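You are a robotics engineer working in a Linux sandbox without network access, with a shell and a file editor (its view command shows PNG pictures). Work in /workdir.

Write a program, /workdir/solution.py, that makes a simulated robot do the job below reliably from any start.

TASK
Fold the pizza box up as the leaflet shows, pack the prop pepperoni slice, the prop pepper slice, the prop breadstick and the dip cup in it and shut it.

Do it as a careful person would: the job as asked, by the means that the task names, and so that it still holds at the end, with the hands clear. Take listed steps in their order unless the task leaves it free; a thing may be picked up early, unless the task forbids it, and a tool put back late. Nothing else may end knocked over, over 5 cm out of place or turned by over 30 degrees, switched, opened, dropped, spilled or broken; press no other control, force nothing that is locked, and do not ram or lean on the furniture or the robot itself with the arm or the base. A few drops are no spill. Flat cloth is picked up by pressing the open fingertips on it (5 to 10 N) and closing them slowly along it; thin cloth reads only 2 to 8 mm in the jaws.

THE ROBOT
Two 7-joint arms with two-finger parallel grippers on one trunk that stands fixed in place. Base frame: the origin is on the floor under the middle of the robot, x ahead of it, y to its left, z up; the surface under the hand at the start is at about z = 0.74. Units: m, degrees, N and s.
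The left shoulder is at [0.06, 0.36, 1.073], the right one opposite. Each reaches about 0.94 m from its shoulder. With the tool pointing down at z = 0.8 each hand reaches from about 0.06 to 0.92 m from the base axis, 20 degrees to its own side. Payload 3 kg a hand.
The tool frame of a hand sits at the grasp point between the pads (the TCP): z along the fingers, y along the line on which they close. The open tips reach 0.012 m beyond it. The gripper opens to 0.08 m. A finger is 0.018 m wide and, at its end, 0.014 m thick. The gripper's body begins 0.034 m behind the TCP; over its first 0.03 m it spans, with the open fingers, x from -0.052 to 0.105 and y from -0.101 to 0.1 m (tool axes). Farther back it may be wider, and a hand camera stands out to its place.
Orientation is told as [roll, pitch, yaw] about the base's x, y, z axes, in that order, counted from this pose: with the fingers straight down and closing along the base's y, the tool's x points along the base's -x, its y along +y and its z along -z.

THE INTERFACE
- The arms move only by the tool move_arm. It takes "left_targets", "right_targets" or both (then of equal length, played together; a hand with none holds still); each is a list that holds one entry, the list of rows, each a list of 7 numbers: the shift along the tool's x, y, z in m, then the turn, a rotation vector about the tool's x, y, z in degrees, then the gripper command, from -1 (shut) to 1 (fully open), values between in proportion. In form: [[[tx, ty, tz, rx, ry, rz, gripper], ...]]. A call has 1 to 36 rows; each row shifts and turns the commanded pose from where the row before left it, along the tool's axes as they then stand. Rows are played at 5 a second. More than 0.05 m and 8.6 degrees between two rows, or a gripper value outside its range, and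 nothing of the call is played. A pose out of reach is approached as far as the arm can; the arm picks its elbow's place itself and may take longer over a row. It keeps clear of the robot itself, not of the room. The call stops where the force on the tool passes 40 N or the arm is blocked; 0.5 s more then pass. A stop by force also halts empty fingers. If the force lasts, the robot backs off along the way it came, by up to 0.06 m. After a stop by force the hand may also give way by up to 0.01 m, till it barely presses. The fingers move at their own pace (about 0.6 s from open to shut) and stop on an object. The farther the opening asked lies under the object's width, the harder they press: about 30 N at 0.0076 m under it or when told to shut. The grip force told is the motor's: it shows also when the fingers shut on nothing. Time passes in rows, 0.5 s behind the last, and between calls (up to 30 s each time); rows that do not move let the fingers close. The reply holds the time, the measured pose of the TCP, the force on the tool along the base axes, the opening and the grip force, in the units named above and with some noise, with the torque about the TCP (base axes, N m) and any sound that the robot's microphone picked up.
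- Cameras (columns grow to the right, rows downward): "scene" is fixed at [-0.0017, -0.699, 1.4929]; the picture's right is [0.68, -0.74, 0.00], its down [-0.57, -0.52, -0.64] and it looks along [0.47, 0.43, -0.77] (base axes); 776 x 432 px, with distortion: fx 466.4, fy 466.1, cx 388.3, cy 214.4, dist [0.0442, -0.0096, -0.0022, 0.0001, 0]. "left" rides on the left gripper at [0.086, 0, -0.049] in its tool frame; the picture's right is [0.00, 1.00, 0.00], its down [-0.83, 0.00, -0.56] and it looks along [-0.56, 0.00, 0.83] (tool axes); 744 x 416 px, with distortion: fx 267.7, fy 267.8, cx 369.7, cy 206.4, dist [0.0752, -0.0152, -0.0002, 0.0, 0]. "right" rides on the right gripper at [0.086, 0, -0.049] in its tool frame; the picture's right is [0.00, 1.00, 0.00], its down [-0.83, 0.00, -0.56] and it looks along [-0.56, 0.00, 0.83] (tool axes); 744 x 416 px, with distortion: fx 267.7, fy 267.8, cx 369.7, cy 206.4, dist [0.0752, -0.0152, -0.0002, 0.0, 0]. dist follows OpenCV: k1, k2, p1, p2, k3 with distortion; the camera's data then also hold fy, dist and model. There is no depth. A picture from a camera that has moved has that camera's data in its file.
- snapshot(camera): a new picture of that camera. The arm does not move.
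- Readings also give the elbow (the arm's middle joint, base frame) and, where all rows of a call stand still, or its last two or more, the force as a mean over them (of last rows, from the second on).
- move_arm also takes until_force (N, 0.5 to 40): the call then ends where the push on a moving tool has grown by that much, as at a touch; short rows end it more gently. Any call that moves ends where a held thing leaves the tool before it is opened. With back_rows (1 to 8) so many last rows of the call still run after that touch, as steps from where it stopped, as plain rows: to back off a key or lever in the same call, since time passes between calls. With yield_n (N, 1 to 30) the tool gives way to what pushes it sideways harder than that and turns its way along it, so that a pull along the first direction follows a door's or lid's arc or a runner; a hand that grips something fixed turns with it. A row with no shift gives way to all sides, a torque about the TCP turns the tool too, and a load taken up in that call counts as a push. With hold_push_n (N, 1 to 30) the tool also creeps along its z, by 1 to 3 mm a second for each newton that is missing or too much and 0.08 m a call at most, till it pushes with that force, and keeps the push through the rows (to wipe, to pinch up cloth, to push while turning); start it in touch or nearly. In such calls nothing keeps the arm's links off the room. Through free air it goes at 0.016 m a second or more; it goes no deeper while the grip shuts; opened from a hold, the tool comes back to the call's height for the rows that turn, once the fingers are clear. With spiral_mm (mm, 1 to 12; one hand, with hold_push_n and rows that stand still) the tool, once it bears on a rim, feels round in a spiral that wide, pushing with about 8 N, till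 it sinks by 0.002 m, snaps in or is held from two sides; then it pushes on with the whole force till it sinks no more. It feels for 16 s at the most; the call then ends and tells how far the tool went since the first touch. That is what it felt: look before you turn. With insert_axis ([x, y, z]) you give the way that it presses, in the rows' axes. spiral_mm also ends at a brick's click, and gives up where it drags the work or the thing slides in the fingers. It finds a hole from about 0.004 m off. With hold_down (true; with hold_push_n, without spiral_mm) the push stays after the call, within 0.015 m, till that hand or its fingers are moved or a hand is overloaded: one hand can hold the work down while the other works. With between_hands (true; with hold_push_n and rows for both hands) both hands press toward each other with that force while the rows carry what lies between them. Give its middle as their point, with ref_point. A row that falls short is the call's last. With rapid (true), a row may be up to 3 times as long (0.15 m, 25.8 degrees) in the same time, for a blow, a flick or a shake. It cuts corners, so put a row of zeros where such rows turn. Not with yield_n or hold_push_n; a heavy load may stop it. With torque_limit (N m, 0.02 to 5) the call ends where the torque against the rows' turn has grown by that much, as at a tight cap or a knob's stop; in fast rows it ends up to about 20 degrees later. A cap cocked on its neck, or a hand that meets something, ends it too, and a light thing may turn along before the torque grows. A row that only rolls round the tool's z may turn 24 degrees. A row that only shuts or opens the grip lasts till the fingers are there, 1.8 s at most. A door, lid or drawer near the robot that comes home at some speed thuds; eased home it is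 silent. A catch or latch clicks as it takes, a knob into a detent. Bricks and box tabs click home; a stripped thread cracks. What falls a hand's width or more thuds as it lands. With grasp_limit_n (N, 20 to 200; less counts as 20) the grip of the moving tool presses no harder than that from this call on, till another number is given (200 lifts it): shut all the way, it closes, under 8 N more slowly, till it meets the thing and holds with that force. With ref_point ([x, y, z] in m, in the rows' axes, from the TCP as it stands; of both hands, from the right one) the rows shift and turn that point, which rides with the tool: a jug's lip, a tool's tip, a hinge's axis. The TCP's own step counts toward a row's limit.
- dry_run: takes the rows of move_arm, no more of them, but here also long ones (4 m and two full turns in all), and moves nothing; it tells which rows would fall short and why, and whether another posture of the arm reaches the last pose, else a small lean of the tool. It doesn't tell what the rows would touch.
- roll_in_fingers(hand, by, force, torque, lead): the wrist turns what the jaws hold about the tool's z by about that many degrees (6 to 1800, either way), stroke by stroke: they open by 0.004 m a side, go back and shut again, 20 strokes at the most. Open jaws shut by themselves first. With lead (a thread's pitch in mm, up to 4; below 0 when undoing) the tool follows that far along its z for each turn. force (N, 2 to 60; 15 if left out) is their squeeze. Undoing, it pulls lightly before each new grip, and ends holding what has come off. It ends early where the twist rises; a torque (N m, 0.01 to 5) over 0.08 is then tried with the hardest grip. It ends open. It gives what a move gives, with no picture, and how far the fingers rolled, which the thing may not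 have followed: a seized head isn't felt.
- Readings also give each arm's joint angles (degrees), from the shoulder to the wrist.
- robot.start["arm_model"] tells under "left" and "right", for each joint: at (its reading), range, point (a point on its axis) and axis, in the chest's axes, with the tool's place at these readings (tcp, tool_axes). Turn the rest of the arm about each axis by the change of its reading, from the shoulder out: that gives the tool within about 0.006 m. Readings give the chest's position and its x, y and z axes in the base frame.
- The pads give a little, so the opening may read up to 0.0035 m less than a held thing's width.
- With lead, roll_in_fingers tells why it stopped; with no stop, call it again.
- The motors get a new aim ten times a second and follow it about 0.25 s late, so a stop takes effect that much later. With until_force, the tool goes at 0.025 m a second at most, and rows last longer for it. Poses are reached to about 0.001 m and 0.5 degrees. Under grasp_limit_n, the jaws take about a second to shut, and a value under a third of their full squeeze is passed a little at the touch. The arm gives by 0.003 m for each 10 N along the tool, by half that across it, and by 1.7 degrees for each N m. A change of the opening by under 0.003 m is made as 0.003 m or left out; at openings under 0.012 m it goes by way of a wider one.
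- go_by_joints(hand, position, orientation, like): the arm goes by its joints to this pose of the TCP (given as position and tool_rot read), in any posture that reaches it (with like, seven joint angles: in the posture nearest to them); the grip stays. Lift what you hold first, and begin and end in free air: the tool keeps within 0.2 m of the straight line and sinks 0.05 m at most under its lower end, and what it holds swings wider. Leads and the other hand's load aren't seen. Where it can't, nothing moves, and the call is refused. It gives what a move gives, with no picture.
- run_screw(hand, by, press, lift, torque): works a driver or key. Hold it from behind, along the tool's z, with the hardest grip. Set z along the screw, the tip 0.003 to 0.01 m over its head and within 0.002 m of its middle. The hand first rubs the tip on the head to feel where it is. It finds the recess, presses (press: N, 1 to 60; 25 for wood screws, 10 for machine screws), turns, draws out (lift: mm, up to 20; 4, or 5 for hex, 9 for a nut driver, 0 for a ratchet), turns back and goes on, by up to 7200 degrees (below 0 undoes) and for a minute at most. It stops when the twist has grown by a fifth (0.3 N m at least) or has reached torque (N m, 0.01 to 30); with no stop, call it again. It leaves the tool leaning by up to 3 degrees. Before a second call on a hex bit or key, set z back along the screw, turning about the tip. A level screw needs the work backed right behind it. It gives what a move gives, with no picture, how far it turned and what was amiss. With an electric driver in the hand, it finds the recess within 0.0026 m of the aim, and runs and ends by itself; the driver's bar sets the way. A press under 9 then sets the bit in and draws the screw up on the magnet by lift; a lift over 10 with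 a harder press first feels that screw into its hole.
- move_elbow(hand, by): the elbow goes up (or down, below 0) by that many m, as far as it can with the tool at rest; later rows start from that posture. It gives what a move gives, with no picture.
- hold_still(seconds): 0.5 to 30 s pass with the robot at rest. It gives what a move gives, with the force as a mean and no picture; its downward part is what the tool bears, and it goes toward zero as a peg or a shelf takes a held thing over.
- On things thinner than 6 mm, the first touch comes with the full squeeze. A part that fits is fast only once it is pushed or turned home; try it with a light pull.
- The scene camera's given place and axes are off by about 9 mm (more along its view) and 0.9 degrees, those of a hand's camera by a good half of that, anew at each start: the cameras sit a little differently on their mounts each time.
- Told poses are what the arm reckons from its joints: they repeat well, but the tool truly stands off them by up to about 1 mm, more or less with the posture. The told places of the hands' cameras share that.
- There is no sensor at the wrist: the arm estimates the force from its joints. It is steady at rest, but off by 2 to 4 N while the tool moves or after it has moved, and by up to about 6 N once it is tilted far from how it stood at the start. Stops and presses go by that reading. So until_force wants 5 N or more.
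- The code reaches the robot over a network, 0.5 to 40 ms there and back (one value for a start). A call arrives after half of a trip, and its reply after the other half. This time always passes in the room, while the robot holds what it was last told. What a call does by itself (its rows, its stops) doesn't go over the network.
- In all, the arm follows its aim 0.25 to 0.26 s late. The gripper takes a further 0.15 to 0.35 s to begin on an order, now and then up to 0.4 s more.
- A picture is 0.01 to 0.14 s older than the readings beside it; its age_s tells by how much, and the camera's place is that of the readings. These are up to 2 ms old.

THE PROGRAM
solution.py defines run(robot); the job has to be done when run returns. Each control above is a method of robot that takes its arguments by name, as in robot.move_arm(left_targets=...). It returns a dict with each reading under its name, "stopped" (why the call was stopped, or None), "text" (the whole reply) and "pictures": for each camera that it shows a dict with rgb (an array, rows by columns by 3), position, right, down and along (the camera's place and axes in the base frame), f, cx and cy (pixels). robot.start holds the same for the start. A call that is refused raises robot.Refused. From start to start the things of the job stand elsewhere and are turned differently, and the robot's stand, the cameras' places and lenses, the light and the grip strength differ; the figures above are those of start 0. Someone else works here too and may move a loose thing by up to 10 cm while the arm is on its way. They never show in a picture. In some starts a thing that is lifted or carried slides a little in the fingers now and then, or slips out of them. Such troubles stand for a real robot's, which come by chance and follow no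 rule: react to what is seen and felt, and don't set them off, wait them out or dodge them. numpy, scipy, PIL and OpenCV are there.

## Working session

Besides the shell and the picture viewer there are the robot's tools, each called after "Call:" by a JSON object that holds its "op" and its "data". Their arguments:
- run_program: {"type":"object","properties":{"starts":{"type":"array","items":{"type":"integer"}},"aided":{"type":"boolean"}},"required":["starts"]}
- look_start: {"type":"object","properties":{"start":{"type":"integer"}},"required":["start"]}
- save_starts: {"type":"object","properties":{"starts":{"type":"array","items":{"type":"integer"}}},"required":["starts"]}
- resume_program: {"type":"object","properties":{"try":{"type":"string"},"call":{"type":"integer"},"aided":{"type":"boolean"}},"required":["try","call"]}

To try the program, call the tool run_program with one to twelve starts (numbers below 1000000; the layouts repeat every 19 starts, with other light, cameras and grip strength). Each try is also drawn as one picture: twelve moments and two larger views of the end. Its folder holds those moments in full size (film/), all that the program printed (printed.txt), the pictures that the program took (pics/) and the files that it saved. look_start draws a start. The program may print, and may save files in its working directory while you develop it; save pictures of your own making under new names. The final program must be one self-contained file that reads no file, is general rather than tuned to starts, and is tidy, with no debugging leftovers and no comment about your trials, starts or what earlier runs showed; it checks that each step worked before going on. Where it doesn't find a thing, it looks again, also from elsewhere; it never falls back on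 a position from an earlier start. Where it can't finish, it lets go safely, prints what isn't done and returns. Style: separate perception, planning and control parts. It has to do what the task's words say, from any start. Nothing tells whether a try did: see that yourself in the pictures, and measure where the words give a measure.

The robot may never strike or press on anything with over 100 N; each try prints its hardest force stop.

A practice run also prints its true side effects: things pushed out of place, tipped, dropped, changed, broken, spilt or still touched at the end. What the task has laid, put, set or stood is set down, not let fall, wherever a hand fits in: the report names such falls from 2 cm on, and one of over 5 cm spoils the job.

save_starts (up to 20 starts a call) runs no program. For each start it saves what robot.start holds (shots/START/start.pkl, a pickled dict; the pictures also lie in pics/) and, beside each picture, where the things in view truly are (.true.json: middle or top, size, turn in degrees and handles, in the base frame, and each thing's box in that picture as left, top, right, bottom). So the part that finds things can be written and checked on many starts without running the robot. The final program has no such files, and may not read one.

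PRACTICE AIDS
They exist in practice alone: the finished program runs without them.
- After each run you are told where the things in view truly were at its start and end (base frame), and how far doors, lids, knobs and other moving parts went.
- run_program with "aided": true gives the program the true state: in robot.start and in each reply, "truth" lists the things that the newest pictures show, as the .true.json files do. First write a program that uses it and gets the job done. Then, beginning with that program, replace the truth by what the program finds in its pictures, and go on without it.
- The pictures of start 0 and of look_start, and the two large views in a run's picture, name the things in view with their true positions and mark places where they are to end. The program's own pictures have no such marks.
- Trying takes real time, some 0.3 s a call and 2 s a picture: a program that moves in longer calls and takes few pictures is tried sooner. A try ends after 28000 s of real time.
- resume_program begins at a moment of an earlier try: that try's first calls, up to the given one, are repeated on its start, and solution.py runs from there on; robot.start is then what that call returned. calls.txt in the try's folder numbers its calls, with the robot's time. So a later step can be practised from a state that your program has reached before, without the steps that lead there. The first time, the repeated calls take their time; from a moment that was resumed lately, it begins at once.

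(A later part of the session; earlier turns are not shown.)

Call:
{"op": "run_program", "data": {"starts": [3,15,16,17,18,21,25,27,28,29,33,20], "aided": true}}

```text
start 3: the program ran to its end; ended at 872 s after 839 calls; force stops 0; side effects: none; picture: runs/084_start3/film.png
truly, at the start (base frame, m): pizza box middle [0.643, -0.117, 0.741], turned 150.0 degrees; prop pepperoni slice middle [0.478, 0.217, 0.751], turned 111.0 degrees; pizza box inside top [0.643, -0.119, 0.743], turned 150.0 degrees; prop pepper slice middle [0.646, 0.308, 0.751], turned 128.0 degrees; prop breadstick middle [0.779, 0.35, 0.751], turned -109.0 degrees; dip cup middle [0.541, 0.36, 0.753], turned -30.0 degrees; pizza box right back ear middle [0.481, -0.164, 0.741], turned to 0.0 degrees (shut 90.0, open 0.0); pizza box right side middle [0.542, -0.058, 0.741], turned to 0.0 degrees (shut 90.0, open 0.0); pizza box back wall middle [0.582, -0.223, 0.741], turned to -0.0 degrees (shut 90.0, open 0.0); pizza box right lid wing middle [0.429, -0.273, 0.741], turned to 0.0 degrees (shut 90.0, open 0.0); pizza box lid middle [0.523, -0.324, 0.741], turned to 0.0 degrees (shut 90.0, open 0.0); pizza box right front ear middle [0.604, 0.048, 0.741], turned to -0.0 degrees (shut 90.0, open 0.0); pizza box left back ear middle [0.683, -0.281, 0.741], turned to 0.0 degrees (shut 90.0, open 0.0); pizza box left side middle [0.745, -0.176, 0.741], turned to 0.0 degrees (shut 90.0, open 0.0); pizza box front wall middle [0.705, -0.011, 0.741], turned to -0.0 degrees (shut 90.0, open 0.0); pizza box left lid wing middle [0.614, -0.381, 0.741], turned to 0.0 degrees (shut 90.0, open 0.0)
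truly, at the end (base frame, m): pizza box wall top middle [0.485, 0.186, 0.793], turned to 84.0 degrees (shut 90.0, open 0.0); pizza box right front ear middle [0.423, 0.183, 0.767], turned to 89.6 degrees (shut 90.0, open 0.0); pizza box front wall middle [0.485, 0.189, 0.767], turned to 89.5 degrees (shut 90.0, open 0.0); pizza box inner wall middle [0.485, 0.182, 0.768], turned to 95.2 degrees (shut 90.0, open 0.0); pizza box lid flap middle [0.485, 0.178, 0.765], turned to 88.1 degrees (shut 90.0, open 0.0); pizza box lid middle [0.489, 0.087, 0.789], turned to 92.1 degrees (shut 90.0, open 0.0); pizza box right lid wing middle [0.404, 0.086, 0.769], turned to 94.3 degrees (shut 90.0, open 0.0); pizza box right side middle [0.397, 0.088, 0.767], turned to 89.5 degrees (shut 90.0, open 0.0); pizza box left side middle [0.581, 0.096, 0.767], turned to 89.5 degrees (shut 90.0, open 0.0); pizza box right back ear middle [0.43, -0.004, 0.767], turned to 89.6 degrees (shut 90.0, open 0.0); pizza box back wall middle [0.493, -0.004, 0.767], turned to 90.0 degrees (shut 90.0, open 0.0)
truly, parts that move: pizza box right back ear turns from 90 (shut) to 0 (open) degrees: 0 at the start, -16.3 to 148 on the way, 89.6 at the end; pizza box right side turns from 90 (shut) to 0 (open) degrees: 0 at the start, 0 to 142 on the way, 89.5 at the end; pizza box back wall turns from 90 (shut) to 0 (open) degrees: -0 at the start, -0.8 to 90.5 on the way, 90 at the end; pizza box right lid wing turns from 90 (shut) to 0 (open) degrees: 0 at the start, -0.1 to 158.3 on the way, 94.3 at the end; pizza box lid turns from 90 (shut) to 0 (open) degrees: 0 at the start, -1.6 to 92.1 on the way, 92.1 at the end; pizza box right front ear turns from 90 (shut) to 0 (open) degrees: -0 at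 the start, -16.3 to 149.1 on the way, 89.6 at the end; pizza box left back ear turns from 90 (shut) to 0 (open) degrees: 0 at the start, -27.9 to 148.2 on the way, 89.6 at the end; pizza box left side turns from 90 (shut) to 0 (open) degrees: 0 at the start, 0 to 146.6 on the way, 89.5 at the end
ALL DONE
clicks 2 cpu 30 real 1437s

start 15: the program ran to its end; ended at 897 s after 863 calls; force stops 0; side effects: none; picture: runs/084_start15/film.png
truly, at the start (base frame, m): pizza box middle [0.593, -0.225, 0.741], turned 178.0 degrees; prop pepperoni slice middle [0.707, 0.267, 0.751], turned -113.0 degrees; pizza box inside top [0.593, -0.226, 0.743], turned 178.0 degrees; prop pepper slice middle [0.648, 0.044, 0.751], turned 78.0 degrees; prop breadstick middle [0.488, 0.052, 0.751], turned -5.0 degrees; dip cup middle [0.633, 0.162, 0.753], turned 42.0 degrees; pizza box right side middle [0.475, -0.221, 0.741], turned to 0.0 degrees (shut 90.0, open 0.0); pizza box right back ear middle [0.472, -0.343, 0.741], turned to 0.0 degrees (shut 90.0, open 0.0); pizza box right front ear middle [0.48, -0.098, 0.741], turned to -0.0 degrees (shut 90.0, open 0.0); pizza box back wall middle [0.589, -0.347, 0.741], turned to -0.0 degrees (shut 90.0, open 0.0); pizza box front wall middle [0.596, -0.102, 0.741], turned to -0.0 degrees (shut 90.0, open 0.0); pizza box wall top middle [0.597, -0.074, 0.741], turned to -0.0 degrees (shut 90.0, open 0.0); pizza box inner wall middle [0.598, -0.045, 0.741], turned to 0.0 degrees (shut 90.0, open 0.0); pizza box right lid wing middle [0.478, -0.464, 0.741], turned to 0.0 degrees (shut 90.0, open 0.0); pizza box left side middle [0.71, -0.228, 0.741], turned to 0.0 degrees (shut 90.0, open 0.0); pizza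 box lid middle [0.585, -0.464, 0.741], turned to 0.0 degrees (shut 90.0, open 0.0)
truly, at the end (base frame, m): pizza box middle [0.488, 0.094, 0.741], turned -178.0 degrees; pizza box wall top middle [0.484, 0.188, 0.793], turned to 83.1 degrees (shut 90.0, open 0.0); pizza box right front ear middle [0.422, 0.185, 0.767], turned to 89.6 degrees (shut 90.0, open 0.0); pizza box lid flap middle [0.484, 0.179, 0.774], turned to 87.9 degrees (shut 90.0, open 0.0); pizza box front wall middle [0.484, 0.191, 0.767], turned to 89.5 degrees (shut 90.0, open 0.0); pizza box inner wall middle [0.484, 0.184, 0.768], turned to 96.1 degrees (shut 90.0, open 0.0); pizza box lid middle [0.488, 0.087, 0.794], turned to 91.7 degrees (shut 90.0, open 0.0); pizza box right lid wing middle [0.402, 0.088, 0.774], turned to 94.5 degrees (shut 90.0, open 0.0); pizza box right side middle [0.396, 0.091, 0.767], turned to 89.5 degrees (shut 90.0, open 0.0); pizza box left lid wing middle [0.573, 0.094, 0.774], turned to 94.0 degrees (shut 90.0, open 0.0); pizza box left side middle [0.579, 0.098, 0.767], turned to 89.5 degrees (shut 90.0, open 0.0); pizza box right back ear middle [0.428, -0.001, 0.767], turned to 89.4 degrees (shut 90.0, open 0.0); pizza box back wall middle [0.491, -0.003, 0.767], turned to 87.5 degrees (shut 90.0, open 0.0)
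truly, parts that move: pizza box right side turns from 90 (shut) to 0 (open) degrees: 0 at the start, 0 to 141.7 on the way, 89.5 at the end; pizza box right back ear turns from 90 (shut) to 0 (open) degrees: 0 at the start, -14.8 to 150.2 on the way, 89.4 at the end; pizza box right front ear turns from 90 (shut) to 0 (open) degrees: -0 at the start, -14.8 to 151.2 on the way, 89.6 at the end; pizza box back wall turns from 90 (shut) to 0 (open) degrees: -0 at the start, -0.7 to 90.5 on the way, 87.5 at the end; pizza box front wall turns from 90 (shut) to 0 (open) degrees: -0 at the start, -0 to 91.2 on the way, 89.5 at the end; pizza box wall top turns from 90 (shut) to 0 (open) degrees: -0 at the start, -0 to 97.7 on the way, 83.1 at the end; pizza box inner wall turns from 90 (shut) to 0 (open) degrees: 0 at the start, 0 to 108.5 on the way, 96.1 at the end; pizza box right lid wing turns from 90 (shut) to 0 (open) degrees: 0 at the start, 0 to 158.6 on the way, 94.5 at the end
ALL DONE
clicks 2 cpu 31 real 1394s

start 16: the program ran to its end; ended at 1061 s after 1062 calls; force stops 1, the hardest at 40 N; side effects: none; picture: runs/084_start16/film.png
truly, at the start (base frame, m): pizza box middle [0.546, -0.208, 0.741], turned 133.0 degrees; prop pepperoni slice middle [0.568, 0.071, 0.751], turned -172.0 degrees; pizza box inside top [0.545, -0.209, 0.743], turned 133.0 degrees; prop pepper slice middle [0.686, 0.042, 0.751], turned -131.0 degrees; prop breadstick middle [0.728, 0.142, 0.751], turned -50.0 degrees; dip cup middle [0.404, -0.006, 0.753], turned 176.0 degrees; pizza box left side middle [0.626, -0.293, 0.741], turned to 0.0 degrees (shut 90.0, open 0.0); pizza box back wall middle [0.456, -0.291, 0.741], turned to -0.0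 degrees (shut 90.0, open 0.0); pizza box left back ear middle [0.537, -0.376, 0.741], turned to 0.0 degrees (shut 90.0, open 0.0); pizza box front wall middle [0.635, -0.124, 0.741], turned to -0.0 degrees (shut 90.0, open 0.0); pizza box right side middle [0.466, -0.122, 0.741], turned to 0.0 degrees (shut 90.0, open 0.0); pizza box left front ear middle [0.715, -0.21, 0.741], turned to -0.0 degrees (shut 90.0, open 0.0); pizza box wall top middle [0.657, -0.105, 0.741], turned to -0.0 degrees (shut 90.0, open 0.0); pizza box right back ear middle [0.377, -0.205, 0.741], turned to 0.0 degrees (shut 90.0, open 0.0); pizza box inner wall middle [0.677, -0.085, 0.741], turned to 0.0 degrees (shut 90.0, open 0.0); pizza box right front ear middle [0.556, -0.038, 0.741], turned to -0.0 degrees (shut 90.0, open 0.0)
truly, at the end (base frame, m): pizza box middle [0.491, 0.091, 0.741], turned -179.0 degrees; pizza box wall top middle [0.489, 0.185, 0.793], turned to 83.7 degrees (shut 90.0, open 0.0); pizza box right front ear middle [0.426, 0.183, 0.767], turned to 89.6 degrees (shut 90.0, open 0.0); pizza box lid flap middle [0.489, 0.176, 0.774], turned to 88.0 degrees (shut 90.0, open 0.0); pizza box front wall middle [0.489, 0.188, 0.767], turned to 89.5 degrees (shut 90.0, open 0.0); pizza box inner wall middle [0.489, 0.181, 0.768], turned to 95.4 degrees (shut 90.0, open 0.0); pizza box lid middle [0.491, 0.084, 0.794], turned to 91.6 degrees (shut 90.0, open 0.0); pizza box right lid wing middle [0.405, 0.086, 0.774], turned to 94.5 degrees (shut 90.0, open 0.0); pizza box right side middle [0.399, 0.089, 0.767], turned to 89.5 degrees (shut 90.0, open 0.0); pizza box left lid wing middle [0.576, 0.089, 0.774], turned to 95.2 degrees (shut 90.0, open 0.0); pizza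 box left side middle [0.582, 0.093, 0.767], turned to 89.5 degrees (shut 90.0, open 0.0); pizza box right back ear middle [0.429, -0.004, 0.767], turned to 89.4 degrees (shut 90.0, open 0.0); pizza box back wall middle [0.493, -0.007, 0.767], turned to 87.5 degrees (shut 90.0, open 0.0)
truly, parts that move: pizza box left side turns from 90 (shut) to 0 (open) degrees: 0 at the start, -0.1 to 146.1 on the way, 89.5 at the end; pizza box back wall turns from 90 (shut) to 0 (open) degrees: -0 at the start, -0.8 to 90.5 on the way, 87.5 at the end; pizza box left back ear turns from 90 (shut) to 0 (open) degrees: 0 at the start, -27.6 to 148.4 on the way, 89.4 at the end; pizza box front wall turns from 90 (shut) to 0 (open) degrees: -0 at the start, -0 to 91.2 on the way, 89.5 at the end; pizza box right side turns from 90 (shut) to 0 (open) degrees: 0 at the start, -0.1 to 142.8 on the way, 89.5 at the end; pizza box left front ear turns from 90 (shut) to 0 (open) degrees: -0 at the start, -27.6 to 150.6 on the way, 89.6 at the end; pizza box wall top turns from 90 (shut) to 0 (open) degrees: -0 at the start, -0 to 97.9 on the way, 83.7 at the end; pizza box right back ear turns from 90 (shut) to 0 (open) degrees: 0 at the start, -18.4 to 148 on the way, 89.4 at the end
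bring the box to its place: a pose was out of reach
fold the far wing: the finger came down on the card
fold the far wing: the finger came down on the card
pack the breadstick: stopped in row 10 (left hand): the held thing left the tool; the commanded pose is now the measured one
ALL DONE
clicks 2 cpu 38 real 1643s

start 17: the program ran to its end; ended at 853 s after 816 calls; force stops 0; side effects: none; picture: runs/084_start17/film.png
truly, at the start (base frame, m): pizza box middle [0.636, -0.1, 0.741], turned 164.0 degrees; prop pepperoni slice middle [0.744, 0.214, 0.751], turned 155.0 degrees; pizza box inside top [0.636, -0.102, 0.743], turned 164.0 degrees; prop pepper slice middle [0.873, 0.287, 0.751], turned 67.0 degrees; prop breadstick middle [0.732, 0.391, 0.751], turned 45.0 degrees; dip cup middle [0.562, 0.352, 0.753], turned 148.0 degrees; pizza box right side middle [0.524, -0.068, 0.741], turned to 0.0 degrees (shut 90.0, open 0.0); pizza box right front ear middle [0.558, 0.05, 0.741], turned to -0.0 degrees (shut 90.0, open 0.0); pizza box right back ear middle [0.49, -0.185, 0.741], turned to 0.0 degrees (shut 90.0, open 0.0); pizza box front wall middle [0.67, 0.017, 0.741], turned to -0.0 degrees (shut 90.0, open 0.0); pizza box wall top middle [0.678, 0.045, 0.741], turned to -0.0 degrees (shut 90.0, open 0.0); pizza box back wall middle [0.602, -0.218, 0.741], turned to -0.0 degrees (shut 90.0, open 0.0); pizza box inner wall middle [0.686, 0.072, 0.741], turned to 0.0 degrees (shut 90.0, open 0.0); pizza box right lid wing middle [0.466, -0.304, 0.741], turned to 0.0 degrees (shut 90.0, open 0.0); pizza box left side middle [0.749, -0.133, 0.741], turned to 0.0 degrees (shut 90.0, open 0.0); pizza box left front ear middle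 [0.783, -0.015, 0.741], turned to -0.0 degrees (shut 90.0, open 0.0)
truly, at the end (base frame, m): pizza box middle [0.532, 0.146, 0.741], turned -178.0 degrees; pizza box wall top middle [0.528, 0.239, 0.793], turned to 84.1 degrees (shut 90.0, open 0.0); pizza box right front ear middle [0.466, 0.237, 0.767], turned to 89.6 degrees (shut 90.0, open 0.0); pizza box front wall middle [0.528, 0.243, 0.767], turned to 89.5 degrees (shut 90.0, open 0.0); pizza box inner wall middle [0.528, 0.236, 0.768], turned to 95.1 degrees (shut 90.0, open 0.0); pizza box lid flap middle [0.528, 0.231, 0.765], turned to 86.3 degrees (shut 90.0, open 0.0); pizza box lid middle [0.532, 0.14, 0.789], turned to 93.6 degrees (shut 90.0, open 0.0); pizza box right side middle [0.44, 0.142, 0.767], turned to 89.5 degrees (shut 90.0, open 0.0); pizza box right lid wing middle [0.447, 0.139, 0.769], turned to 95.3 degrees (shut 90.0, open 0.0); pizza box left side middle [0.623, 0.15, 0.767], turned to 89.5 degrees (shut 90.0, open 0.0); pizza box right back ear middle [0.473, 0.05, 0.767], turned to 89.5 degrees (shut 90.0, open 0.0); pizza box back wall middle [0.536, 0.049, 0.767], turned to 88.4 degrees (shut 90.0, open 0.0)
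truly, parts that move: pizza box right side turns from 90 (shut) to 0 (open) degrees: 0 at the start, 0 to 142 on the way, 89.5 at the end; pizza box right front ear turns from 90 (shut) to 0 (open) degrees: -0 at the start, -16.4 to 146.4 on the way, 89.6 at the end; pizza box right back ear turns from 90 (shut) to 0 (open) degrees: 0 at the start, -16.3 to 150.7 on the way, 89.5 at the end; pizza box front wall turns from 90 (shut) to 0 (open) degrees: -0 at the start, -0 to 91 on the way, 89.5 at the end; pizza box wall top turns from 90 (shut) to 0 (open) degrees: -0 at the start, -0 to 98.2 on the way, 84.1 at the end; pizza box back wall turns from 90 (shut) to 0 (open) degrees: -0 at the start, -0.9 to 90.5 on the way, 88.4 at the end; pizza box inner wall turns from 90 (shut) to 0 (open) degrees: 0 at the start, -0.1 to 108.1 on the way, 95.1 at the end; pizza box right lid wing turns from 90 (shut) to 0 (open) degrees: 0 at the start, 0 to 160.1 on the way, 95.3 at the end
ALL DONE
clicks 2 cpu 32 real 1352s

start 18: the program ran to its end; ended at 977 s after 975 calls; force stops 1, the hardest at 40 N; side effects: none; picture: runs/084_start18/film.png
truly, at the start (base frame, m): pizza box middle [0.524, -0.144, 0.741], turned -170.0 degrees; prop pepperoni slice middle [0.861, 0.182, 0.751], turned 161.0 degrees; pizza box inside top [0.524, -0.146, 0.743], turned -170.0 degrees; prop pepper slice middle [0.727, 0.154, 0.751], turned 60.0 degrees; prop breadstick middle [0.772, -0.083, 0.751], turned -6.0 degrees; dip cup middle [0.736, 0.028, 0.753], turned -133.0 degrees; pizza box back wall middle [0.545, -0.265, 0.741], turned to -0.0 degrees (shut 90.0, open 0.0); pizza box right side middle [0.409, -0.165, 0.741], turned to 0.0 degrees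 (shut 90.0, open 0.0); pizza box right back ear middle [0.43, -0.285, 0.741], turned to 0.0 degrees (shut 90.0, open 0.0); pizza box left side middle [0.639, -0.124, 0.741], turned to 0.0 degrees (shut 90.0, open 0.0); pizza box left back ear middle [0.66, -0.244, 0.741], turned to 0.0 degrees (shut 90.0, open 0.0); pizza box front wall middle [0.503, -0.024, 0.741], turned to -0.0 degrees (shut 90.0, open 0.0); pizza box lid middle [0.565, -0.38, 0.741], turned to 0.0 degrees (shut 90.0, open 0.0); pizza box right front ear middle [0.388, -0.044, 0.741], turned to -0.0 degrees (shut 90.0, open 0.0); pizza box wall top middle [0.498, 0.004, 0.741], turned to -0.0 degrees (shut 90.0, open 0.0); pizza box right lid wing middle [0.46, -0.402, 0.741], turned to 0.0 degrees (shut 90.0, open 0.0)
truly, at the end (base frame, m): pizza box middle [0.489, 0.095, 0.741], turned -178.0 degrees; prop pepperoni slice middle [0.458, 0.052, 0.754], turned -178.0 degrees; pizza box inside top [0.489, 0.093, 0.743], turned -178.0 degrees; prop pepper slice middle [0.454, 0.133, 0.754], turned 2.0 degrees; prop breadstick middle [0.531, 0.065, 0.754], turned -177.0 degrees; dip cup middle [0.527, 0.14, 0.756], turned -72.0 degrees; pizza box lid flap middle [0.499, -0.146, 0.93], turned to 78.8 degrees (shut 90.0, open 0.0); pizza box wall top middle [0.485, 0.189, 0.793], turned to 85.6 degrees (shut 90.0, open 0.0); pizza box left front ear middle [0.547, 0.191, 0.768], turned to 89.6 degrees (shut 90.0, open 0.0); pizza box front wall middle [0.485, 0.192, 0.767], turned to 89.5 degrees (shut 90.0, open 0.0); pizza box inner wall middle [0.485, 0.185, 0.768], turned to 93.6 degrees (shut 90.0, open 0.0); pizza box right front ear middle [0.422, 0.186, 0.767], turned to 89.6 degrees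 (shut 90.0, open 0.0); pizza box left side middle [0.581, 0.099, 0.767], turned to 89.0 degrees (shut 90.0, open 0.0); pizza box lid middle [0.497, -0.1, 0.844], turned to 10.6 degrees (shut 90.0, open 0.0); pizza box left lid wing middle [0.582, -0.084, 0.859], turned to 94.0 degrees (shut 90.0, open 0.0); pizza box right lid wing middle [0.411, -0.091, 0.859], turned to 95.3 degrees (shut 90.0, open 0.0)
truly, parts that move: pizza box back wall turns from 90 (shut) to 0 (open) degrees: -0 at the start, -0.8 to 39.1 on the way, 39 at the end; pizza box right side turns from 90 (shut) to 0 (open) degrees: 0 at the start, 0 to 142.5 on the way, 89.5 at the end; pizza box right back ear turns from 90 (shut) to 0 (open) degrees: 0 at the start, -17.6 to 149.1 on the way, 88.5 at the end; pizza box left side turns from 90 (shut) to 0 (open) degrees: 0 at the start, 0 to 146.6 on the way, 89 at the end; pizza box left back ear turns from 90 (shut) to 0 (open) degrees: 0 at the start, -27.9 to 150.6 on the way, 89.6 at the end; pizza box front wall turns from 90 (shut) to 0 (open) degrees: -0 at the start, -0 to 91.1 on the way, 89.5 at the end; pizza box lid turns from 90 (shut) to 0 (open) degrees: 0 at the start, -1.6 to 26.8 on the way, 10.6 at the end; pizza box right front ear turns from 90 (shut) to 0 (open) degrees: -0 at the start, -17.6 to 149.3 on the way, 89.6 at the end
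pack the breadstick: stopped in row 6 (left hand): the held thing left the tool; the commanded pose is now the measured one
pack the dip cup: stopped in row 4 (left hand): the held thing left the tool; the commanded pose is now the measured one
STOPPED pack the props : the dip cup is nowhere to be seen
clicks 2 cpu 35 real 1500s

start 21: the program ran to its end; ended at 1022 s after 1037 calls; force stops 1, the hardest at 40 N; side effects: none; picture: runs/084_start21/film.png
truly, at the start (base frame, m): pizza box middle [0.619, -0.096, 0.741], turned 175.0 degrees; prop pepperoni slice middle [0.863, 0.255, 0.751], turned -178.0 degrees; pizza box inside top [0.619, -0.098, 0.743], turned 175.0 degrees; prop pepper slice middle [0.635, 0.196, 0.751], turned -89.0 degrees; prop breadstick middle [0.702, 0.346, 0.751], turned 120.0 degrees; dip cup middle [0.475, 0.231, 0.753], turned 51.0 degrees; pizza box back wall middle [0.609, -0.218, 0.741], turned to -0.0 degrees (shut 90.0, open 0.0); pizza box right back ear middle [0.493, -0.208, 0.741], turned to 0.0 degrees (shut 90.0, open 0.0); pizza box right side middle [0.502, -0.086, 0.741], turned to 0.0 degrees (shut 90.0, open 0.0); pizza box lid middle [0.6, -0.334, 0.741], turned to 0.0 degrees (shut 90.0, open 0.0); pizza box left back ear middle [0.726, -0.227, 0.741], turned to 0.0 degrees (shut 90.0, open 0.0); pizza box right lid wing middle [0.493, -0.329, 0.741], turned to 0.0 degrees (shut 90.0, open 0.0); pizza box left side middle [0.736, -0.105, 0.741], turned to 0.0 degrees (shut 90.0, open 0.0); pizza box front wall middle [0.629, 0.026, 0.741], turned to -0.0 degrees (shut 90.0, open 0.0); pizza box left lid wing middle [0.706, -0.346, 0.741], turned to 0.0 degrees (shut 90.0, open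 0.0); pizza box right front ear middle [0.512, 0.036, 0.741], turned to -0.0 degrees (shut 90.0, open 0.0)
truly, at the end (base frame, m): pizza box wall top middle [0.489, 0.185, 0.793], turned to 84.2 degrees (shut 90.0, open 0.0); pizza box front wall middle [0.489, 0.188, 0.767], turned to 89.5 degrees (shut 90.0, open 0.0); pizza box inner wall middle [0.489, 0.181, 0.768], turned to 95.0 degrees (shut 90.0, open 0.0); pizza box lid flap middle [0.489, 0.178, 0.765], turned to 88.1 degrees (shut 90.0, open 0.0); pizza box lid middle [0.491, 0.086, 0.789], turned to 92.1 degrees (shut 90.0, open 0.0); pizza box right lid wing middle [0.406, 0.087, 0.769], turned to 95.4 degrees (shut 90.0, open 0.0); pizza box right side middle [0.4, 0.089, 0.767], turned to 89.9 degrees (shut 90.0, open 0.0); pizza box left side middle [0.583, 0.094, 0.767], turned to 89.5 degrees (shut 90.0, open 0.0); pizza box right back ear middle [0.431, -0.003, 0.767], turned to 89.6 degrees (shut 90.0, open 0.0); pizza box back wall middle [0.494, -0.005, 0.767], turned to 89.9 degrees (shut 90.0, open 0.0)
truly, parts that move: pizza box back wall turns from 90 (shut) to 0 (open) degrees: -0 at the start, -0.9 to 90.5 on the way, 89.9 at the end; pizza box right back ear turns from 90 (shut) to 0 (open) degrees: 0 at the start, -17.8 to 148.3 on the way, 89.6 at the end; pizza box right side turns from 90 (shut) to 0 (open) degrees: 0 at the start, 0 to 142.6 on the way, 89.9 at the end; pizza box lid turns from 90 (shut) to 0 (open) degrees: 0 at the start, -1.6 to 92.1 on the way, 92.1 at the end; pizza box left back ear turns from 90 (shut) to 0 (open) degrees: 0 at the start, -27.9 to 149.6 on the way, 89.6 at the end; pizza box right lid wing turns from 90 (shut) to 0 (open) degrees: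 0 at the start, 0 to 160.1 on the way, 95.4 at the end; pizza box left side turns from 90 (shut) to 0 (open) degrees: 0 at the start, 0 to 146.6 on the way, 89.5 at the end; pizza box front wall turns from 90 (shut) to 0 (open) degrees: -0 at the start, -0 to 91.3 on the way, 89.5 at the end
fold the front ears: stopped in row 7 (right hand): the force on the tool passed its limit at 40 N (the readings are from after the stop); the commanded pose is now the measured one
lock the front wall: the inner wall does not come to the front wall
pack the dip cup: the prop is not where it was seen
ALL DONE
clicks 2 cpu 38 real 1640s

start 25: the program ran to its end; ended at 975 s after 965 calls; force stops 0; side effects: none; picture: runs/084_start25/film.png
truly, at the start (base frame, m): pizza box middle [0.645, -0.218, 0.741], turned 179.0 degrees; prop pepperoni slice middle [0.489, 0.01, 0.751], turned -38.0 degrees; pizza box inside top [0.645, -0.22, 0.743], turned 179.0 degrees; prop pepper slice middle [0.884, 0.08, 0.751], turned -9.0 degrees; prop breadstick middle [0.602, 0.091, 0.751], turned 55.0 degrees; dip cup middle [0.72, 0.073, 0.753], turned -36.0 degrees; pizza box right side middle [0.528, -0.216, 0.741], turned to 0.0 degrees (shut 90.0, open 0.0); pizza box right back ear middle [0.526, -0.338, 0.741], turned to 0.0 degrees (shut 90.0, open 0.0); pizza box right front ear middle [0.53, -0.094, 0.741], turned to -0.0 degrees (shut 90.0, open 0.0); pizza box inner wall middle [0.648, -0.039, 0.741], turned to 0.0 degrees (shut 90.0, open 0.0); pizza box wall top middle [0.648, -0.067, 0.741], turned to -0.0 degrees (shut 90.0, open 0.0); pizza box back wall middle [0.643, -0.34, 0.741], turned to -0.0 degrees (shut 90.0, open 0.0); pizza box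 front wall middle [0.647, -0.096, 0.741], turned to -0.0 degrees (shut 90.0, open 0.0); pizza box right lid wing middle [0.534, -0.459, 0.741], turned to 0.0 degrees (shut 90.0, open 0.0); pizza box left front ear middle [0.764, -0.098, 0.741], turned to -0.0 degrees (shut 90.0, open 0.0); pizza box lid middle [0.641, -0.457, 0.741], turned to 0.0 degrees (shut 90.0, open 0.0)
truly, at the end (base frame, m): pizza box wall top middle [0.486, 0.185, 0.793], turned to 84.0 degrees (shut 90.0, open 0.0); pizza box right front ear middle [0.423, 0.183, 0.767], turned to 89.6 degrees (shut 90.0, open 0.0); pizza box front wall middle [0.486, 0.188, 0.767], turned to 89.5 degrees (shut 90.0, open 0.0); pizza box inner wall middle [0.486, 0.181, 0.768], turned to 95.2 degrees (shut 90.0, open 0.0); pizza box lid flap middle [0.486, 0.177, 0.765], turned to 88.0 degrees (shut 90.0, open 0.0); pizza box lid middle [0.489, 0.086, 0.789], turned to 92.2 degrees (shut 90.0, open 0.0); pizza box right lid wing middle [0.404, 0.086, 0.769], turned to 94.8 degrees (shut 90.0, open 0.0); pizza box right side middle [0.397, 0.088, 0.767], turned to 89.5 degrees (shut 90.0, open 0.0); pizza box left side middle [0.581, 0.094, 0.767], turned to 89.5 degrees (shut 90.0, open 0.0); pizza box right back ear middle [0.429, -0.004, 0.767], turned to 89.6 degrees (shut 90.0, open 0.0); pizza box back wall middle [0.492, -0.005, 0.767], turned to 89.8 degrees (shut 90.0, open 0.0)
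truly, parts that move: pizza box right side turns from 90 (shut) to 0 (open) degrees: 0 at the start, 0 to 142.8 on the way, 89.5 at the end; pizza box right back ear turns from 90 (shut) to 0 (open) degrees: 0 at the start, -18.4 to 149.1 on the way, 89.6 at the end; pizza box right front ear turns from 90 (shut) to 0 (open) degrees: -0 at the start, -18.4 to 150.1 on the way, 89.6 at the end; pizza box inner wall turns from 90 (shut) to 0 (open) degrees: 0 at the start, 0 to 109.4 on the way, 95.2 at the end; pizza box wall top turns from 90 (shut) to 0 (open) degrees: -0 at the start, -0 to 98 on the way, 84 at the end; pizza box back wall turns from 90 (shut) to 0 (open) degrees: -0 at the start, -0.6 to 90.5 on the way, 89.8 at the end; pizza box front wall turns from 90 (shut) to 0 (open) degrees: -0 at the start, -0 to 91.2 on the way, 89.5 at the end; pizza box right lid wing turns from 90 (shut) to 0 (open) degrees: 0 at the start, 0 to 159.1 on the way, 94.8 at the end
clear the props away: stopped in row 7 (left hand): the held thing left the tool; the commanded pose is now the measured one
ALL DONE
clicks 2 cpu 36 real 1562s

start 27: the program ran to its end; ended at 996 s after 952 calls; force stops 0; side effects: none; picture: runs/084_start27/film.png
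truly, at the start (base frame, m): pizza box middle [0.645, -0.125, 0.741], turned -146.0 degrees; prop pepperoni slice middle [0.64, 0.156, 0.751], turned -128.0 degrees; pizza box inside top [0.646, -0.127, 0.743], turned -146.0 degrees; prop pepper slice middle [0.849, 0.175, 0.751], turned -16.0 degrees; prop breadstick middle [0.827, 0.062, 0.751], turned -27.0 degrees; dip cup middle [0.76, 0.222, 0.753], turned -15.0 degrees; pizza box back wall middle [0.713, -0.227, 0.741], turned to -0.0 degrees (shut 90.0, open 0.0); pizza box right side middle [0.548, -0.19, 0.741], turned to 0.0 degrees (shut 90.0, open 0.0); pizza box right back ear middle [0.616, -0.292, 0.741], turned to 0.0 degrees (shut 90.0, open 0.0); pizza box left side middle [0.743, -0.06, 0.741], turned to 0.0 degrees (shut 90.0, open 0.0); pizza box left back ear middle [0.81, -0.162, 0.741], turned to 0.0 degrees (shut 90.0, open 0.0); pizza box front wall middle [0.577, -0.024, 0.741], turned to -0.0 degrees (shut 90.0, open 0.0); pizza box left front ear middle [0.675, 0.041, 0.741], turned to -0.0 degrees (shut 90.0, open 0.0); pizza box inner wall middle [0.546, 0.024, 0.741], turned to 0.0 degrees (shut 90.0, open 0.0); pizza box lid middle [0.778, -0.324, 0.741], turned to 0.0 degrees (shut 90.0, open 0.0); pizza box right front ear middle [0.48, -0.089, 0.741], turned to -0.0 degrees (shut 90.0, open 0.0)
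truly, at the end (base frame, m): pizza box wall top middle [0.488, 0.184, 0.793], turned to 84.8 degrees (shut 90.0, open 0.0); pizza box right front ear middle [0.426, 0.183, 0.767], turned to 89.6 degrees (shut 90.0, open 0.0); pizza box front wall middle [0.488, 0.187, 0.767], turned to 89.5 degrees (shut 90.0, open 0.0); pizza box inner wall middle [0.488, 0.18, 0.768], turned to 94.4 degrees (shut 90.0, open 0.0); pizza box lid flap middle [0.488, 0.177, 0.765], turned to 88.1 degrees (shut 90.0, open 0.0); pizza box lid middle [0.49, 0.086, 0.789], turned to 92.1 degrees (shut 90.0, open 0.0); pizza box right lid wing middle [0.405, 0.087, 0.769], turned to 95.3 degrees (shut 90.0, open 0.0); pizza box right side middle [0.398, 0.089, 0.767], turned to 89.6 degrees (shut 90.0, open 0.0); pizza box left side middle [0.582, 0.092, 0.767], turned to 89.5 degrees (shut 90.0, open 0.0); pizza box right back ear middle [0.429, -0.004, 0.767], turned to 89.6 degrees (shut 90.0, open 0.0); pizza box back wall middle [0.492, -0.006, 0.767], turned to 89.9 degrees (shut 90.0, open 0.0)
truly, parts that move: pizza box back wall turns from 90 (shut) to 0 (open) degrees: -0 at the start, -0.3 to 90.5 on the way, 89.9 at the end; pizza box right side turns from 90 (shut) to 0 (open) degrees: 0 at the start, 0 to 142.8 on the way, 89.6 at the end; pizza box right back ear turns from 90 (shut) to 0 (open) degrees: 0 at the start, -18.6 to 148.6 on the way, 89.6 at the end; pizza box left side turns from 90 (shut) to 0 (open) degrees: 0 at the start, 0 to 146.7 on the way, 89.5 at the end; pizza box left back ear turns from 90 (shut) to 0 (open) degrees: 0 at the start, -27.9 to 148.5 on the way, 89.6 at the end; pizza box front wall turns from 90 (shut) to 0 (open) degrees: -0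 at the start, -0.8 to 91.2 on the way, 89.5 at the end; pizza box left front ear turns from 90 (shut) to 0 (open) degrees: -0 at the start, -27.9 to 149.4 on the way, 89.6 at the end; pizza box inner wall turns from 90 (shut) to 0 (open) degrees: 0 at the start, 0 to 108.8 on the way, 94.4 at the end
pack the pepperoni slice: stopped in row 4 (left hand): the held thing left the tool; the commanded pose is now the measured one
pack the pepper slice: the prop is not where it was seen
ALL DONE
clicks 2 cpu 33 real 1534s

start 28: the program ran to its end; ended at 940 s after 888 calls; force stops 0; side effects: none; picture: runs/084_start28/film.png
truly, at the start (base frame, m): pizza box middle [0.561, -0.149, 0.741], turned -148.0 degrees; prop pepperoni slice middle [0.809, 0.055, 0.751], turned -153.0 degrees; pizza box inside top [0.562, -0.151, 0.743], turned -148.0 degrees; prop pepper slice middle [0.699, 0.053, 0.751], turned -107.0 degrees; prop breadstick middle [0.699, 0.206, 0.751], turned -41.0 degrees; dip cup middle [0.584, 0.103, 0.753], turned -127.0 degrees; pizza box right back ear middle [0.527, -0.314, 0.741], turned to 0.0 degrees (shut 90.0, open 0.0); pizza box left front ear middle [0.595, 0.017, 0.741], turned to -0.0 degrees (shut 90.0, open 0.0); pizza box right side middle [0.462, -0.211, 0.741], turned to 0.0 degrees (shut 90.0, open 0.0); pizza box back wall middle [0.626, -0.253, 0.741], turned to -0.0 degrees (shut 90.0, open 0.0); pizza box inner wall middle [0.466, 0.003, 0.741], turned to 0.0 degrees (shut 90.0, open 0.0); pizza box wall top middle [0.481, -0.021, 0.741], turned to -0.0 degrees (shut 90.0, open 0.0); pizza box right lid wing middle [0.599, -0.412, 0.741], turned to 0.0 degrees (shut 90.0, open 0.0); pizza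 box front wall middle [0.496, -0.046, 0.741], turned to -0.0 degrees (shut 90.0, open 0.0); pizza box lid middle [0.688, -0.352, 0.741], turned to 0.0 degrees (shut 90.0, open 0.0); pizza box right front ear middle [0.397, -0.108, 0.741], turned to -0.0 degrees (shut 90.0, open 0.0)
truly, at the end (base frame, m): pizza box wall top middle [0.487, 0.184, 0.793], turned to 84.5 degrees (shut 90.0, open 0.0); pizza box right front ear middle [0.424, 0.182, 0.767], turned to 89.6 degrees (shut 90.0, open 0.0); pizza box front wall middle [0.486, 0.188, 0.767], turned to 89.5 degrees (shut 90.0, open 0.0); pizza box inner wall middle [0.487, 0.18, 0.768], turned to 94.6 degrees (shut 90.0, open 0.0); pizza box lid flap middle [0.487, 0.176, 0.765], turned to 85.8 degrees (shut 90.0, open 0.0); pizza box lid middle [0.489, 0.084, 0.789], turned to 94.1 degrees (shut 90.0, open 0.0); pizza box right side middle [0.398, 0.088, 0.767], turned to 89.7 degrees (shut 90.0, open 0.0); pizza box right lid wing middle [0.404, 0.084, 0.769], turned to 94.4 degrees (shut 90.0, open 0.0); pizza box left side middle [0.581, 0.093, 0.767], turned to 89.6 degrees (shut 90.0, open 0.0); pizza box right back ear middle [0.429, -0.004, 0.767], turned to 89.5 degrees (shut 90.0, open 0.0); pizza box back wall middle [0.492, -0.007, 0.767], turned to 88.0 degrees (shut 90.0, open 0.0)
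truly, parts that move: pizza box right back ear turns from 90 (shut) to 0 (open) degrees: 0 at the start, -19 to 150.2 on the way, 89.5 at the end; pizza box left front ear turns from 90 (shut) to 0 (open) degrees: -0 at the start, -27.8 to 148.2 on the way, 89.6 at the end; pizza box right side turns from 90 (shut) to 0 (open) degrees: 0 at the start, 0 to 143 on the way, 89.7 at the end; pizza box back wall turns from 90 (shut) to 0 (open) degrees: -0 at the start, -0.9 to 90.5 on the way, 88 at the end; pizza box inner wall turns from 90 (shut) to 0 (open) degrees: 0 at the start, 0 to 108 on the way, 94.6 at the end; pizza box wall top turns from 90 (shut) to 0 (open) degrees: -0 at the start, -0 to 98.4 on the way, 84.5 at the end; pizza box right lid wing turns from 90 (shut) to 0 (open) degrees: 0 at the start, 0 to 158.4 on the way, 94.4 at the end; pizza box front wall turns from 90 (shut) to 0 (open) degrees: -0 at the start, -0 to 91.2 on the way, 89.5 at the end
ALL DONE
clicks 2 cpu 32 real 1446s

start 29: the program ran to its end; ended at 990 s after 937 calls; force stops 0; side effects: none; picture: runs/084_start29/film.png
truly, at the start (base frame, m): pizza box middle [0.468, -0.335, 0.741], turned -178.0 degrees; prop pepperoni slice middle [0.595, 0.032, 0.751], turned 152.0 degrees; pizza box inside top [0.468, -0.336, 0.743], turned -178.0 degrees; prop pepper slice middle [0.461, 0.044, 0.751], turned -16.0 degrees; prop breadstick middle [0.653, 0.13, 0.751], turned -54.0 degrees; dip cup middle [0.717, 0.036, 0.753], turned -40.0 degrees; pizza box left side middle [0.585, -0.331, 0.741], turned to 0.0 degrees (shut 90.0, open 0.0); pizza box front wall middle [0.463, -0.212, 0.741], turned to -0.0 degrees (shut 90.0, open 0.0); pizza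 box left front ear middle [0.58, -0.208, 0.741], turned to -0.0 degrees (shut 90.0, open 0.0); pizza box wall top middle [0.462, -0.184, 0.741], turned to -0.0 degrees (shut 90.0, open 0.0); pizza box inner wall middle [0.461, -0.155, 0.741], turned to 0.0 degrees (shut 90.0, open 0.0); pizza box back wall middle [0.472, -0.457, 0.741], turned to -0.0 degrees (shut 90.0, open 0.0); pizza box right side middle [0.351, -0.339, 0.741], turned to 0.0 degrees (shut 90.0, open 0.0); pizza box left back ear middle [0.589, -0.452, 0.741], turned to 0.0 degrees (shut 90.0, open 0.0); pizza box right front ear middle [0.347, -0.216, 0.741], turned to -0.0 degrees (shut 90.0, open 0.0); leaflet middle [0.808, -0.284, 0.873], turned -94.0 degrees
truly, at the end (base frame, m): pizza box middle [0.452, 0.096, 0.741], turned -178.0 degrees; pizza box wall top middle [0.45, 0.189, 0.793], turned to 86.9 degrees (shut 90.0, open 0.0); pizza box right front ear middle [0.387, 0.187, 0.767], turned to 89.6 degrees (shut 90.0, open 0.0); pizza box front wall middle [0.449, 0.193, 0.767], turned to 89.4 degrees (shut 90.0, open 0.0); pizza box inner wall middle [0.45, 0.185, 0.768], turned to 92.3 degrees (shut 90.0, open 0.0); pizza box lid flap middle [0.45, 0.181, 0.765], turned to 85.9 degrees (shut 90.0, open 0.0); pizza box lid middle [0.452, 0.089, 0.789], turned to 93.9 degrees (shut 90.0, open 0.0); pizza box right side middle [0.361, 0.093, 0.767], turned to 89.6 degrees (shut 90.0, open 0.0); pizza box right lid wing middle [0.367, 0.089, 0.769], turned to 94.8 degrees (shut 90.0, open 0.0); pizza box left side middle [0.544, 0.098, 0.767], turned to 89.6 degrees (shut 90.0, open 0.0); pizza box right back ear middle [0.392, 0.001, 0.767], turned to 89.5 degrees (shut 90.0,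 open 0.0); pizza box back wall middle [0.455, -0.002, 0.767], turned to 88.0 degrees (shut 90.0, open 0.0)
truly, parts that move: pizza box left side turns from 90 (shut) to 0 (open) degrees: 0 at the start, 0 to 146.8 on the way, 89.6 at the end; pizza box front wall turns from 90 (shut) to 0 (open) degrees: -0 at the start, -0 to 91.2 on the way, 89.4 at the end; pizza box left front ear turns from 90 (shut) to 0 (open) degrees: -0 at the start, -27.9 to 148 on the way, 89.6 at the end; pizza box wall top turns from 90 (shut) to 0 (open) degrees: -0 at the start, -0 to 98 on the way, 86.9 at the end; pizza box inner wall turns from 90 (shut) to 0 (open) degrees: 0 at the start, -0.1 to 103.2 on the way, 92.3 at the end; pizza box back wall turns from 90 (shut) to 0 (open) degrees: -0 at the start, -0.9 to 90.5 on the way, 88 at the end; pizza box right side turns from 90 (shut) to 0 (open) degrees: 0 at the start, 0 to 142.7 on the way, 89.6 at the end; pizza box left back ear turns from 90 (shut) to 0 (open) degrees: 0 at the start, -27.9 to 149.2 on the way, 89.5 at the end
clear the props away: stopped in row 2 (left hand): the held thing left the tool; the commanded pose is now the measured one
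fold the back ears: stopped in row 6 (right hand): the arm was blocked (arm near the robot's body); the commanded pose is now the measured one
ALL DONE
clicks 2 cpu 34 real 1551s

start 33: the program ran to its end; ended at 1028 s after 979 calls; force stops 0; side effects: none; picture: runs/084_start33/film.png
truly, at the start (base frame, m): pizza box middle [0.553, -0.274, 0.741], turned -168.0 degrees; prop pepperoni slice middle [0.317, 0.085, 0.751], turned 63.0 degrees; pizza box inside top [0.553, -0.275, 0.743], turned -168.0 degrees; prop pepper slice middle [0.488, 0.118, 0.751], turned -142.0 degrees; prop breadstick middle [0.586, -0.014, 0.751], turned 108.0 degrees; dip cup middle [0.635, 0.218, 0.753], turned 138.0 degrees; pizza box left side middle [0.668, -0.25, 0.741], turned to 0.0 degrees (shut 90.0, open 0.0); pizza box back wall middle [0.577, -0.393, 0.741], turned to -0.0 degrees (shut 90.0, open 0.0); pizza box front wall middle [0.528, -0.154, 0.741], turned to -0.0 degrees (shut 90.0, open 0.0); pizza box left back ear middle [0.692, -0.37, 0.741], turned to 0.0 degrees (shut 90.0, open 0.0); pizza box left front ear middle [0.643, -0.13, 0.741], turned to -0.0 degrees (shut 90.0, open 0.0); pizza box wall top middle [0.523, -0.126, 0.741], turned to -0.0 degrees (shut 90.0, open 0.0); pizza box right side middle [0.438, -0.297, 0.741], turned to 0.0 degrees (shut 90.0, open 0.0); leaflet middle [0.842, -0.339, 0.873], turned -87.0 degrees; pizza box inner wall middle [0.517, -0.098, 0.741], turned to 0.0 degrees (shut 90.0, open 0.0); pizza box right back ear middle [0.462, -0.416, 0.741], turned to 0.0 degrees (shut 90.0, open 0.0)
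truly, at the end (base frame, m): pizza box wall top middle [0.486, 0.187, 0.793], turned to 86.6 degrees (shut 90.0, open 0.0); pizza box right front ear middle [0.424, 0.185, 0.767], turned to 89.6 degrees (shut 90.0, open 0.0); pizza box front wall middle [0.486, 0.19, 0.767], turned to 89.4 degrees (shut 90.0, open 0.0); pizza box inner wall middle [0.486, 0.183, 0.768], turned to 92.6 degrees (shut 90.0, open 0.0); pizza box lid flap middle [0.487, 0.18, 0.765], turned to 88.1 degrees (shut 90.0, open 0.0); pizza box lid middle [0.489, 0.088, 0.789], turned to 92.1 degrees (shut 90.0, open 0.0); pizza box right lid wing middle [0.404, 0.088, 0.769], turned to 94.0 degrees (shut 90.0, open 0.0); pizza box right side middle [0.397, 0.091, 0.767], turned to 89.5 degrees (shut 90.0, open 0.0); pizza box left side middle [0.581, 0.096, 0.767], turned to 89.5 degrees (shut 90.0, open 0.0); pizza box right back ear middle [0.429, -0.002, 0.767], turned to 89.6 degrees (shut 90.0, open 0.0); pizza box back wall middle [0.492, -0.003, 0.767], turned to 90.0 degrees (shut 90.0, open 0.0)
truly, parts that move: pizza box left side turns from 90 (shut) to 0 (open) degrees: 0 at the start, 0 to 146.8 on the way, 89.5 at the end; pizza box back wall turns from 90 (shut) to 0 (open) degrees: -0 at the start, -0.9 to 90.5 on the way, 90 at the end; pizza box front wall turns from 90 (shut) to 0 (open) degrees: -0 at the start, -0 to 91.1 on the way, 89.4 at the end; pizza box left back ear turns from 90 (shut) to 0 (open) degrees: 0 at the start, -27.9 to 147.4 on the way, 89.6 at the end; pizza box left front ear turns from 90 (shut) to 0 (open) degrees: -0 at the start, -27.9 to 148 on the way, 89.6 at the end; pizza box wall top turns from 90 (shut) to 0 (open) degrees: -0 at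 the start, -0 to 98.2 on the way, 86.6 at the end; pizza box right side turns from 90 (shut) to 0 (open) degrees: 0 at the start, 0 to 142.1 on the way, 89.5 at the end; pizza box inner wall turns from 90 (shut) to 0 (open) degrees: 0 at the start, 0 to 108.7 on the way, 92.6 at the end
lock the front wall: the inner wall does not come to the front wall
ALL DONE
clicks 2 cpu 37 real 1604s

start 20: the program ran to its end; ended at 865 s after 814 calls; force stops 0; side effects: none; picture: runs/084_start20/film.png
truly, at the start (base frame, m): pizza box middle [0.555, -0.224, 0.741], turned 174.0 degrees; prop pepperoni slice middle [0.566, 0.167, 0.751], turned 0.0 degrees; pizza box inside top [0.555, -0.226, 0.743], turned 174.0 degrees; prop pepper slice middle [0.709, 0.087, 0.751], turned -121.0 degrees; prop breadstick middle [0.54, 0.056, 0.751], turned -166.0 degrees; dip cup middle [0.737, 0.233, 0.753], turned -179.0 degrees; pizza box left side middle [0.671, -0.236, 0.741], turned to 0.0 degrees (shut 90.0, open 0.0); pizza box front wall middle [0.567, -0.102, 0.741], turned to -0.0 degrees (shut 90.0, open 0.0); pizza box right side middle [0.438, -0.212, 0.741], turned to 0.0 degrees (shut 90.0, open 0.0); pizza box back wall middle [0.543, -0.346, 0.741], turned to -0.0 degrees (shut 90.0, open 0.0); pizza box wall top middle [0.57, -0.074, 0.741], turned to -0.0 degrees (shut 90.0, open 0.0); pizza box left front ear middle [0.683, -0.114, 0.741], turned to -0.0 degrees (shut 90.0, open 0.0); pizza box right front ear middle [0.45, -0.091, 0.741], turned to -0.0 degrees (shut 90.0, open 0.0); pizza box inner wall middle [0.573, -0.045, 0.741], turned to 0.0 degrees (shut 90.0, open 0.0); pizza box left back ear middle [0.659, -0.357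, 0.741], turned to 0.0 degrees (shut 90.0, open 0.0); pizza box right back ear middle [0.426, -0.334, 0.741], turned to 0.0 degrees (shut 90.0, open 0.0)
truly, at the end (base frame, m): pizza box middle [0.487, 0.091, 0.741], turned -178.0 degrees; pizza box wall top middle [0.485, 0.185, 0.793], turned to 84.2 degrees (shut 90.0, open 0.0); pizza box right front ear middle [0.422, 0.183, 0.767], turned to 89.6 degrees (shut 90.0, open 0.0); pizza box front wall middle [0.485, 0.188, 0.767], turned to 89.5 degrees (shut 90.0, open 0.0); pizza box inner wall middle [0.485, 0.181, 0.768], turned to 95.0 degrees (shut 90.0, open 0.0); pizza box lid flap middle [0.485, 0.177, 0.765], turned to 87.6 degrees (shut 90.0, open 0.0); pizza box lid middle [0.488, 0.086, 0.789], turned to 92.6 degrees (shut 90.0, open 0.0); pizza box right lid wing middle [0.402, 0.086, 0.769], turned to 94.8 degrees (shut 90.0, open 0.0); pizza box right side middle [0.396, 0.089, 0.767], turned to 89.5 degrees (shut 90.0, open 0.0); pizza box left lid wing middle [0.573, 0.091, 0.769], turned to 93.6 degrees (shut 90.0, open 0.0); pizza box left side middle [0.579, 0.094, 0.767], turned to 89.5 degrees (shut 90.0, open 0.0); pizza box right back ear middle [0.427, -0.004, 0.767], turned to 89.6 degrees (shut 90.0, open 0.0); pizza box back wall middle [0.49, -0.006, 0.767], turned to 89.5 degrees (shut 90.0, open 0.0)
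truly, parts that move: pizza box left side turns from 90 (shut) to 0 (open) degrees: 0 at the start, 0 to 146.1 on the way, 89.5 at the end; pizza box front wall turns from 90 (shut) to 0 (open) degrees: -0 at the start, -0.2 to 91.2 on the way, 89.5 at the end; pizza box right side turns from 90 (shut) to 0 (open) degrees: 0 at the start, 0 to 141.8 on the way, 89.5 at the end; pizza box back wall turns from 90 (shut) to 0 (open) degrees: -0 at the start, -0.8 to 90.5 on the way, 89.5 at the end; pizza box wall top turns from 90 (shut) to 0 (open) degrees: -0 at the start, -0.1 to 98.1 on the way, 84.2 at the end; pizza box left front ear turns from 90 (shut) to 0 (open) degrees: -0 at the start, -27.6 to 149.8 on the way, 89.6 at the end; pizza box right front ear turns from 90 (shut) to 0 (open) degrees: -0 at the start, -15 to 149.3 on the way, 89.6 at the end; pizza box inner wall turns from 90 (shut) to 0 (open) degrees: 0 at the start, 0 to 108.8 on the way, 95 at the end
ALL DONE
clicks 2 cpu 31 real 1342s
```

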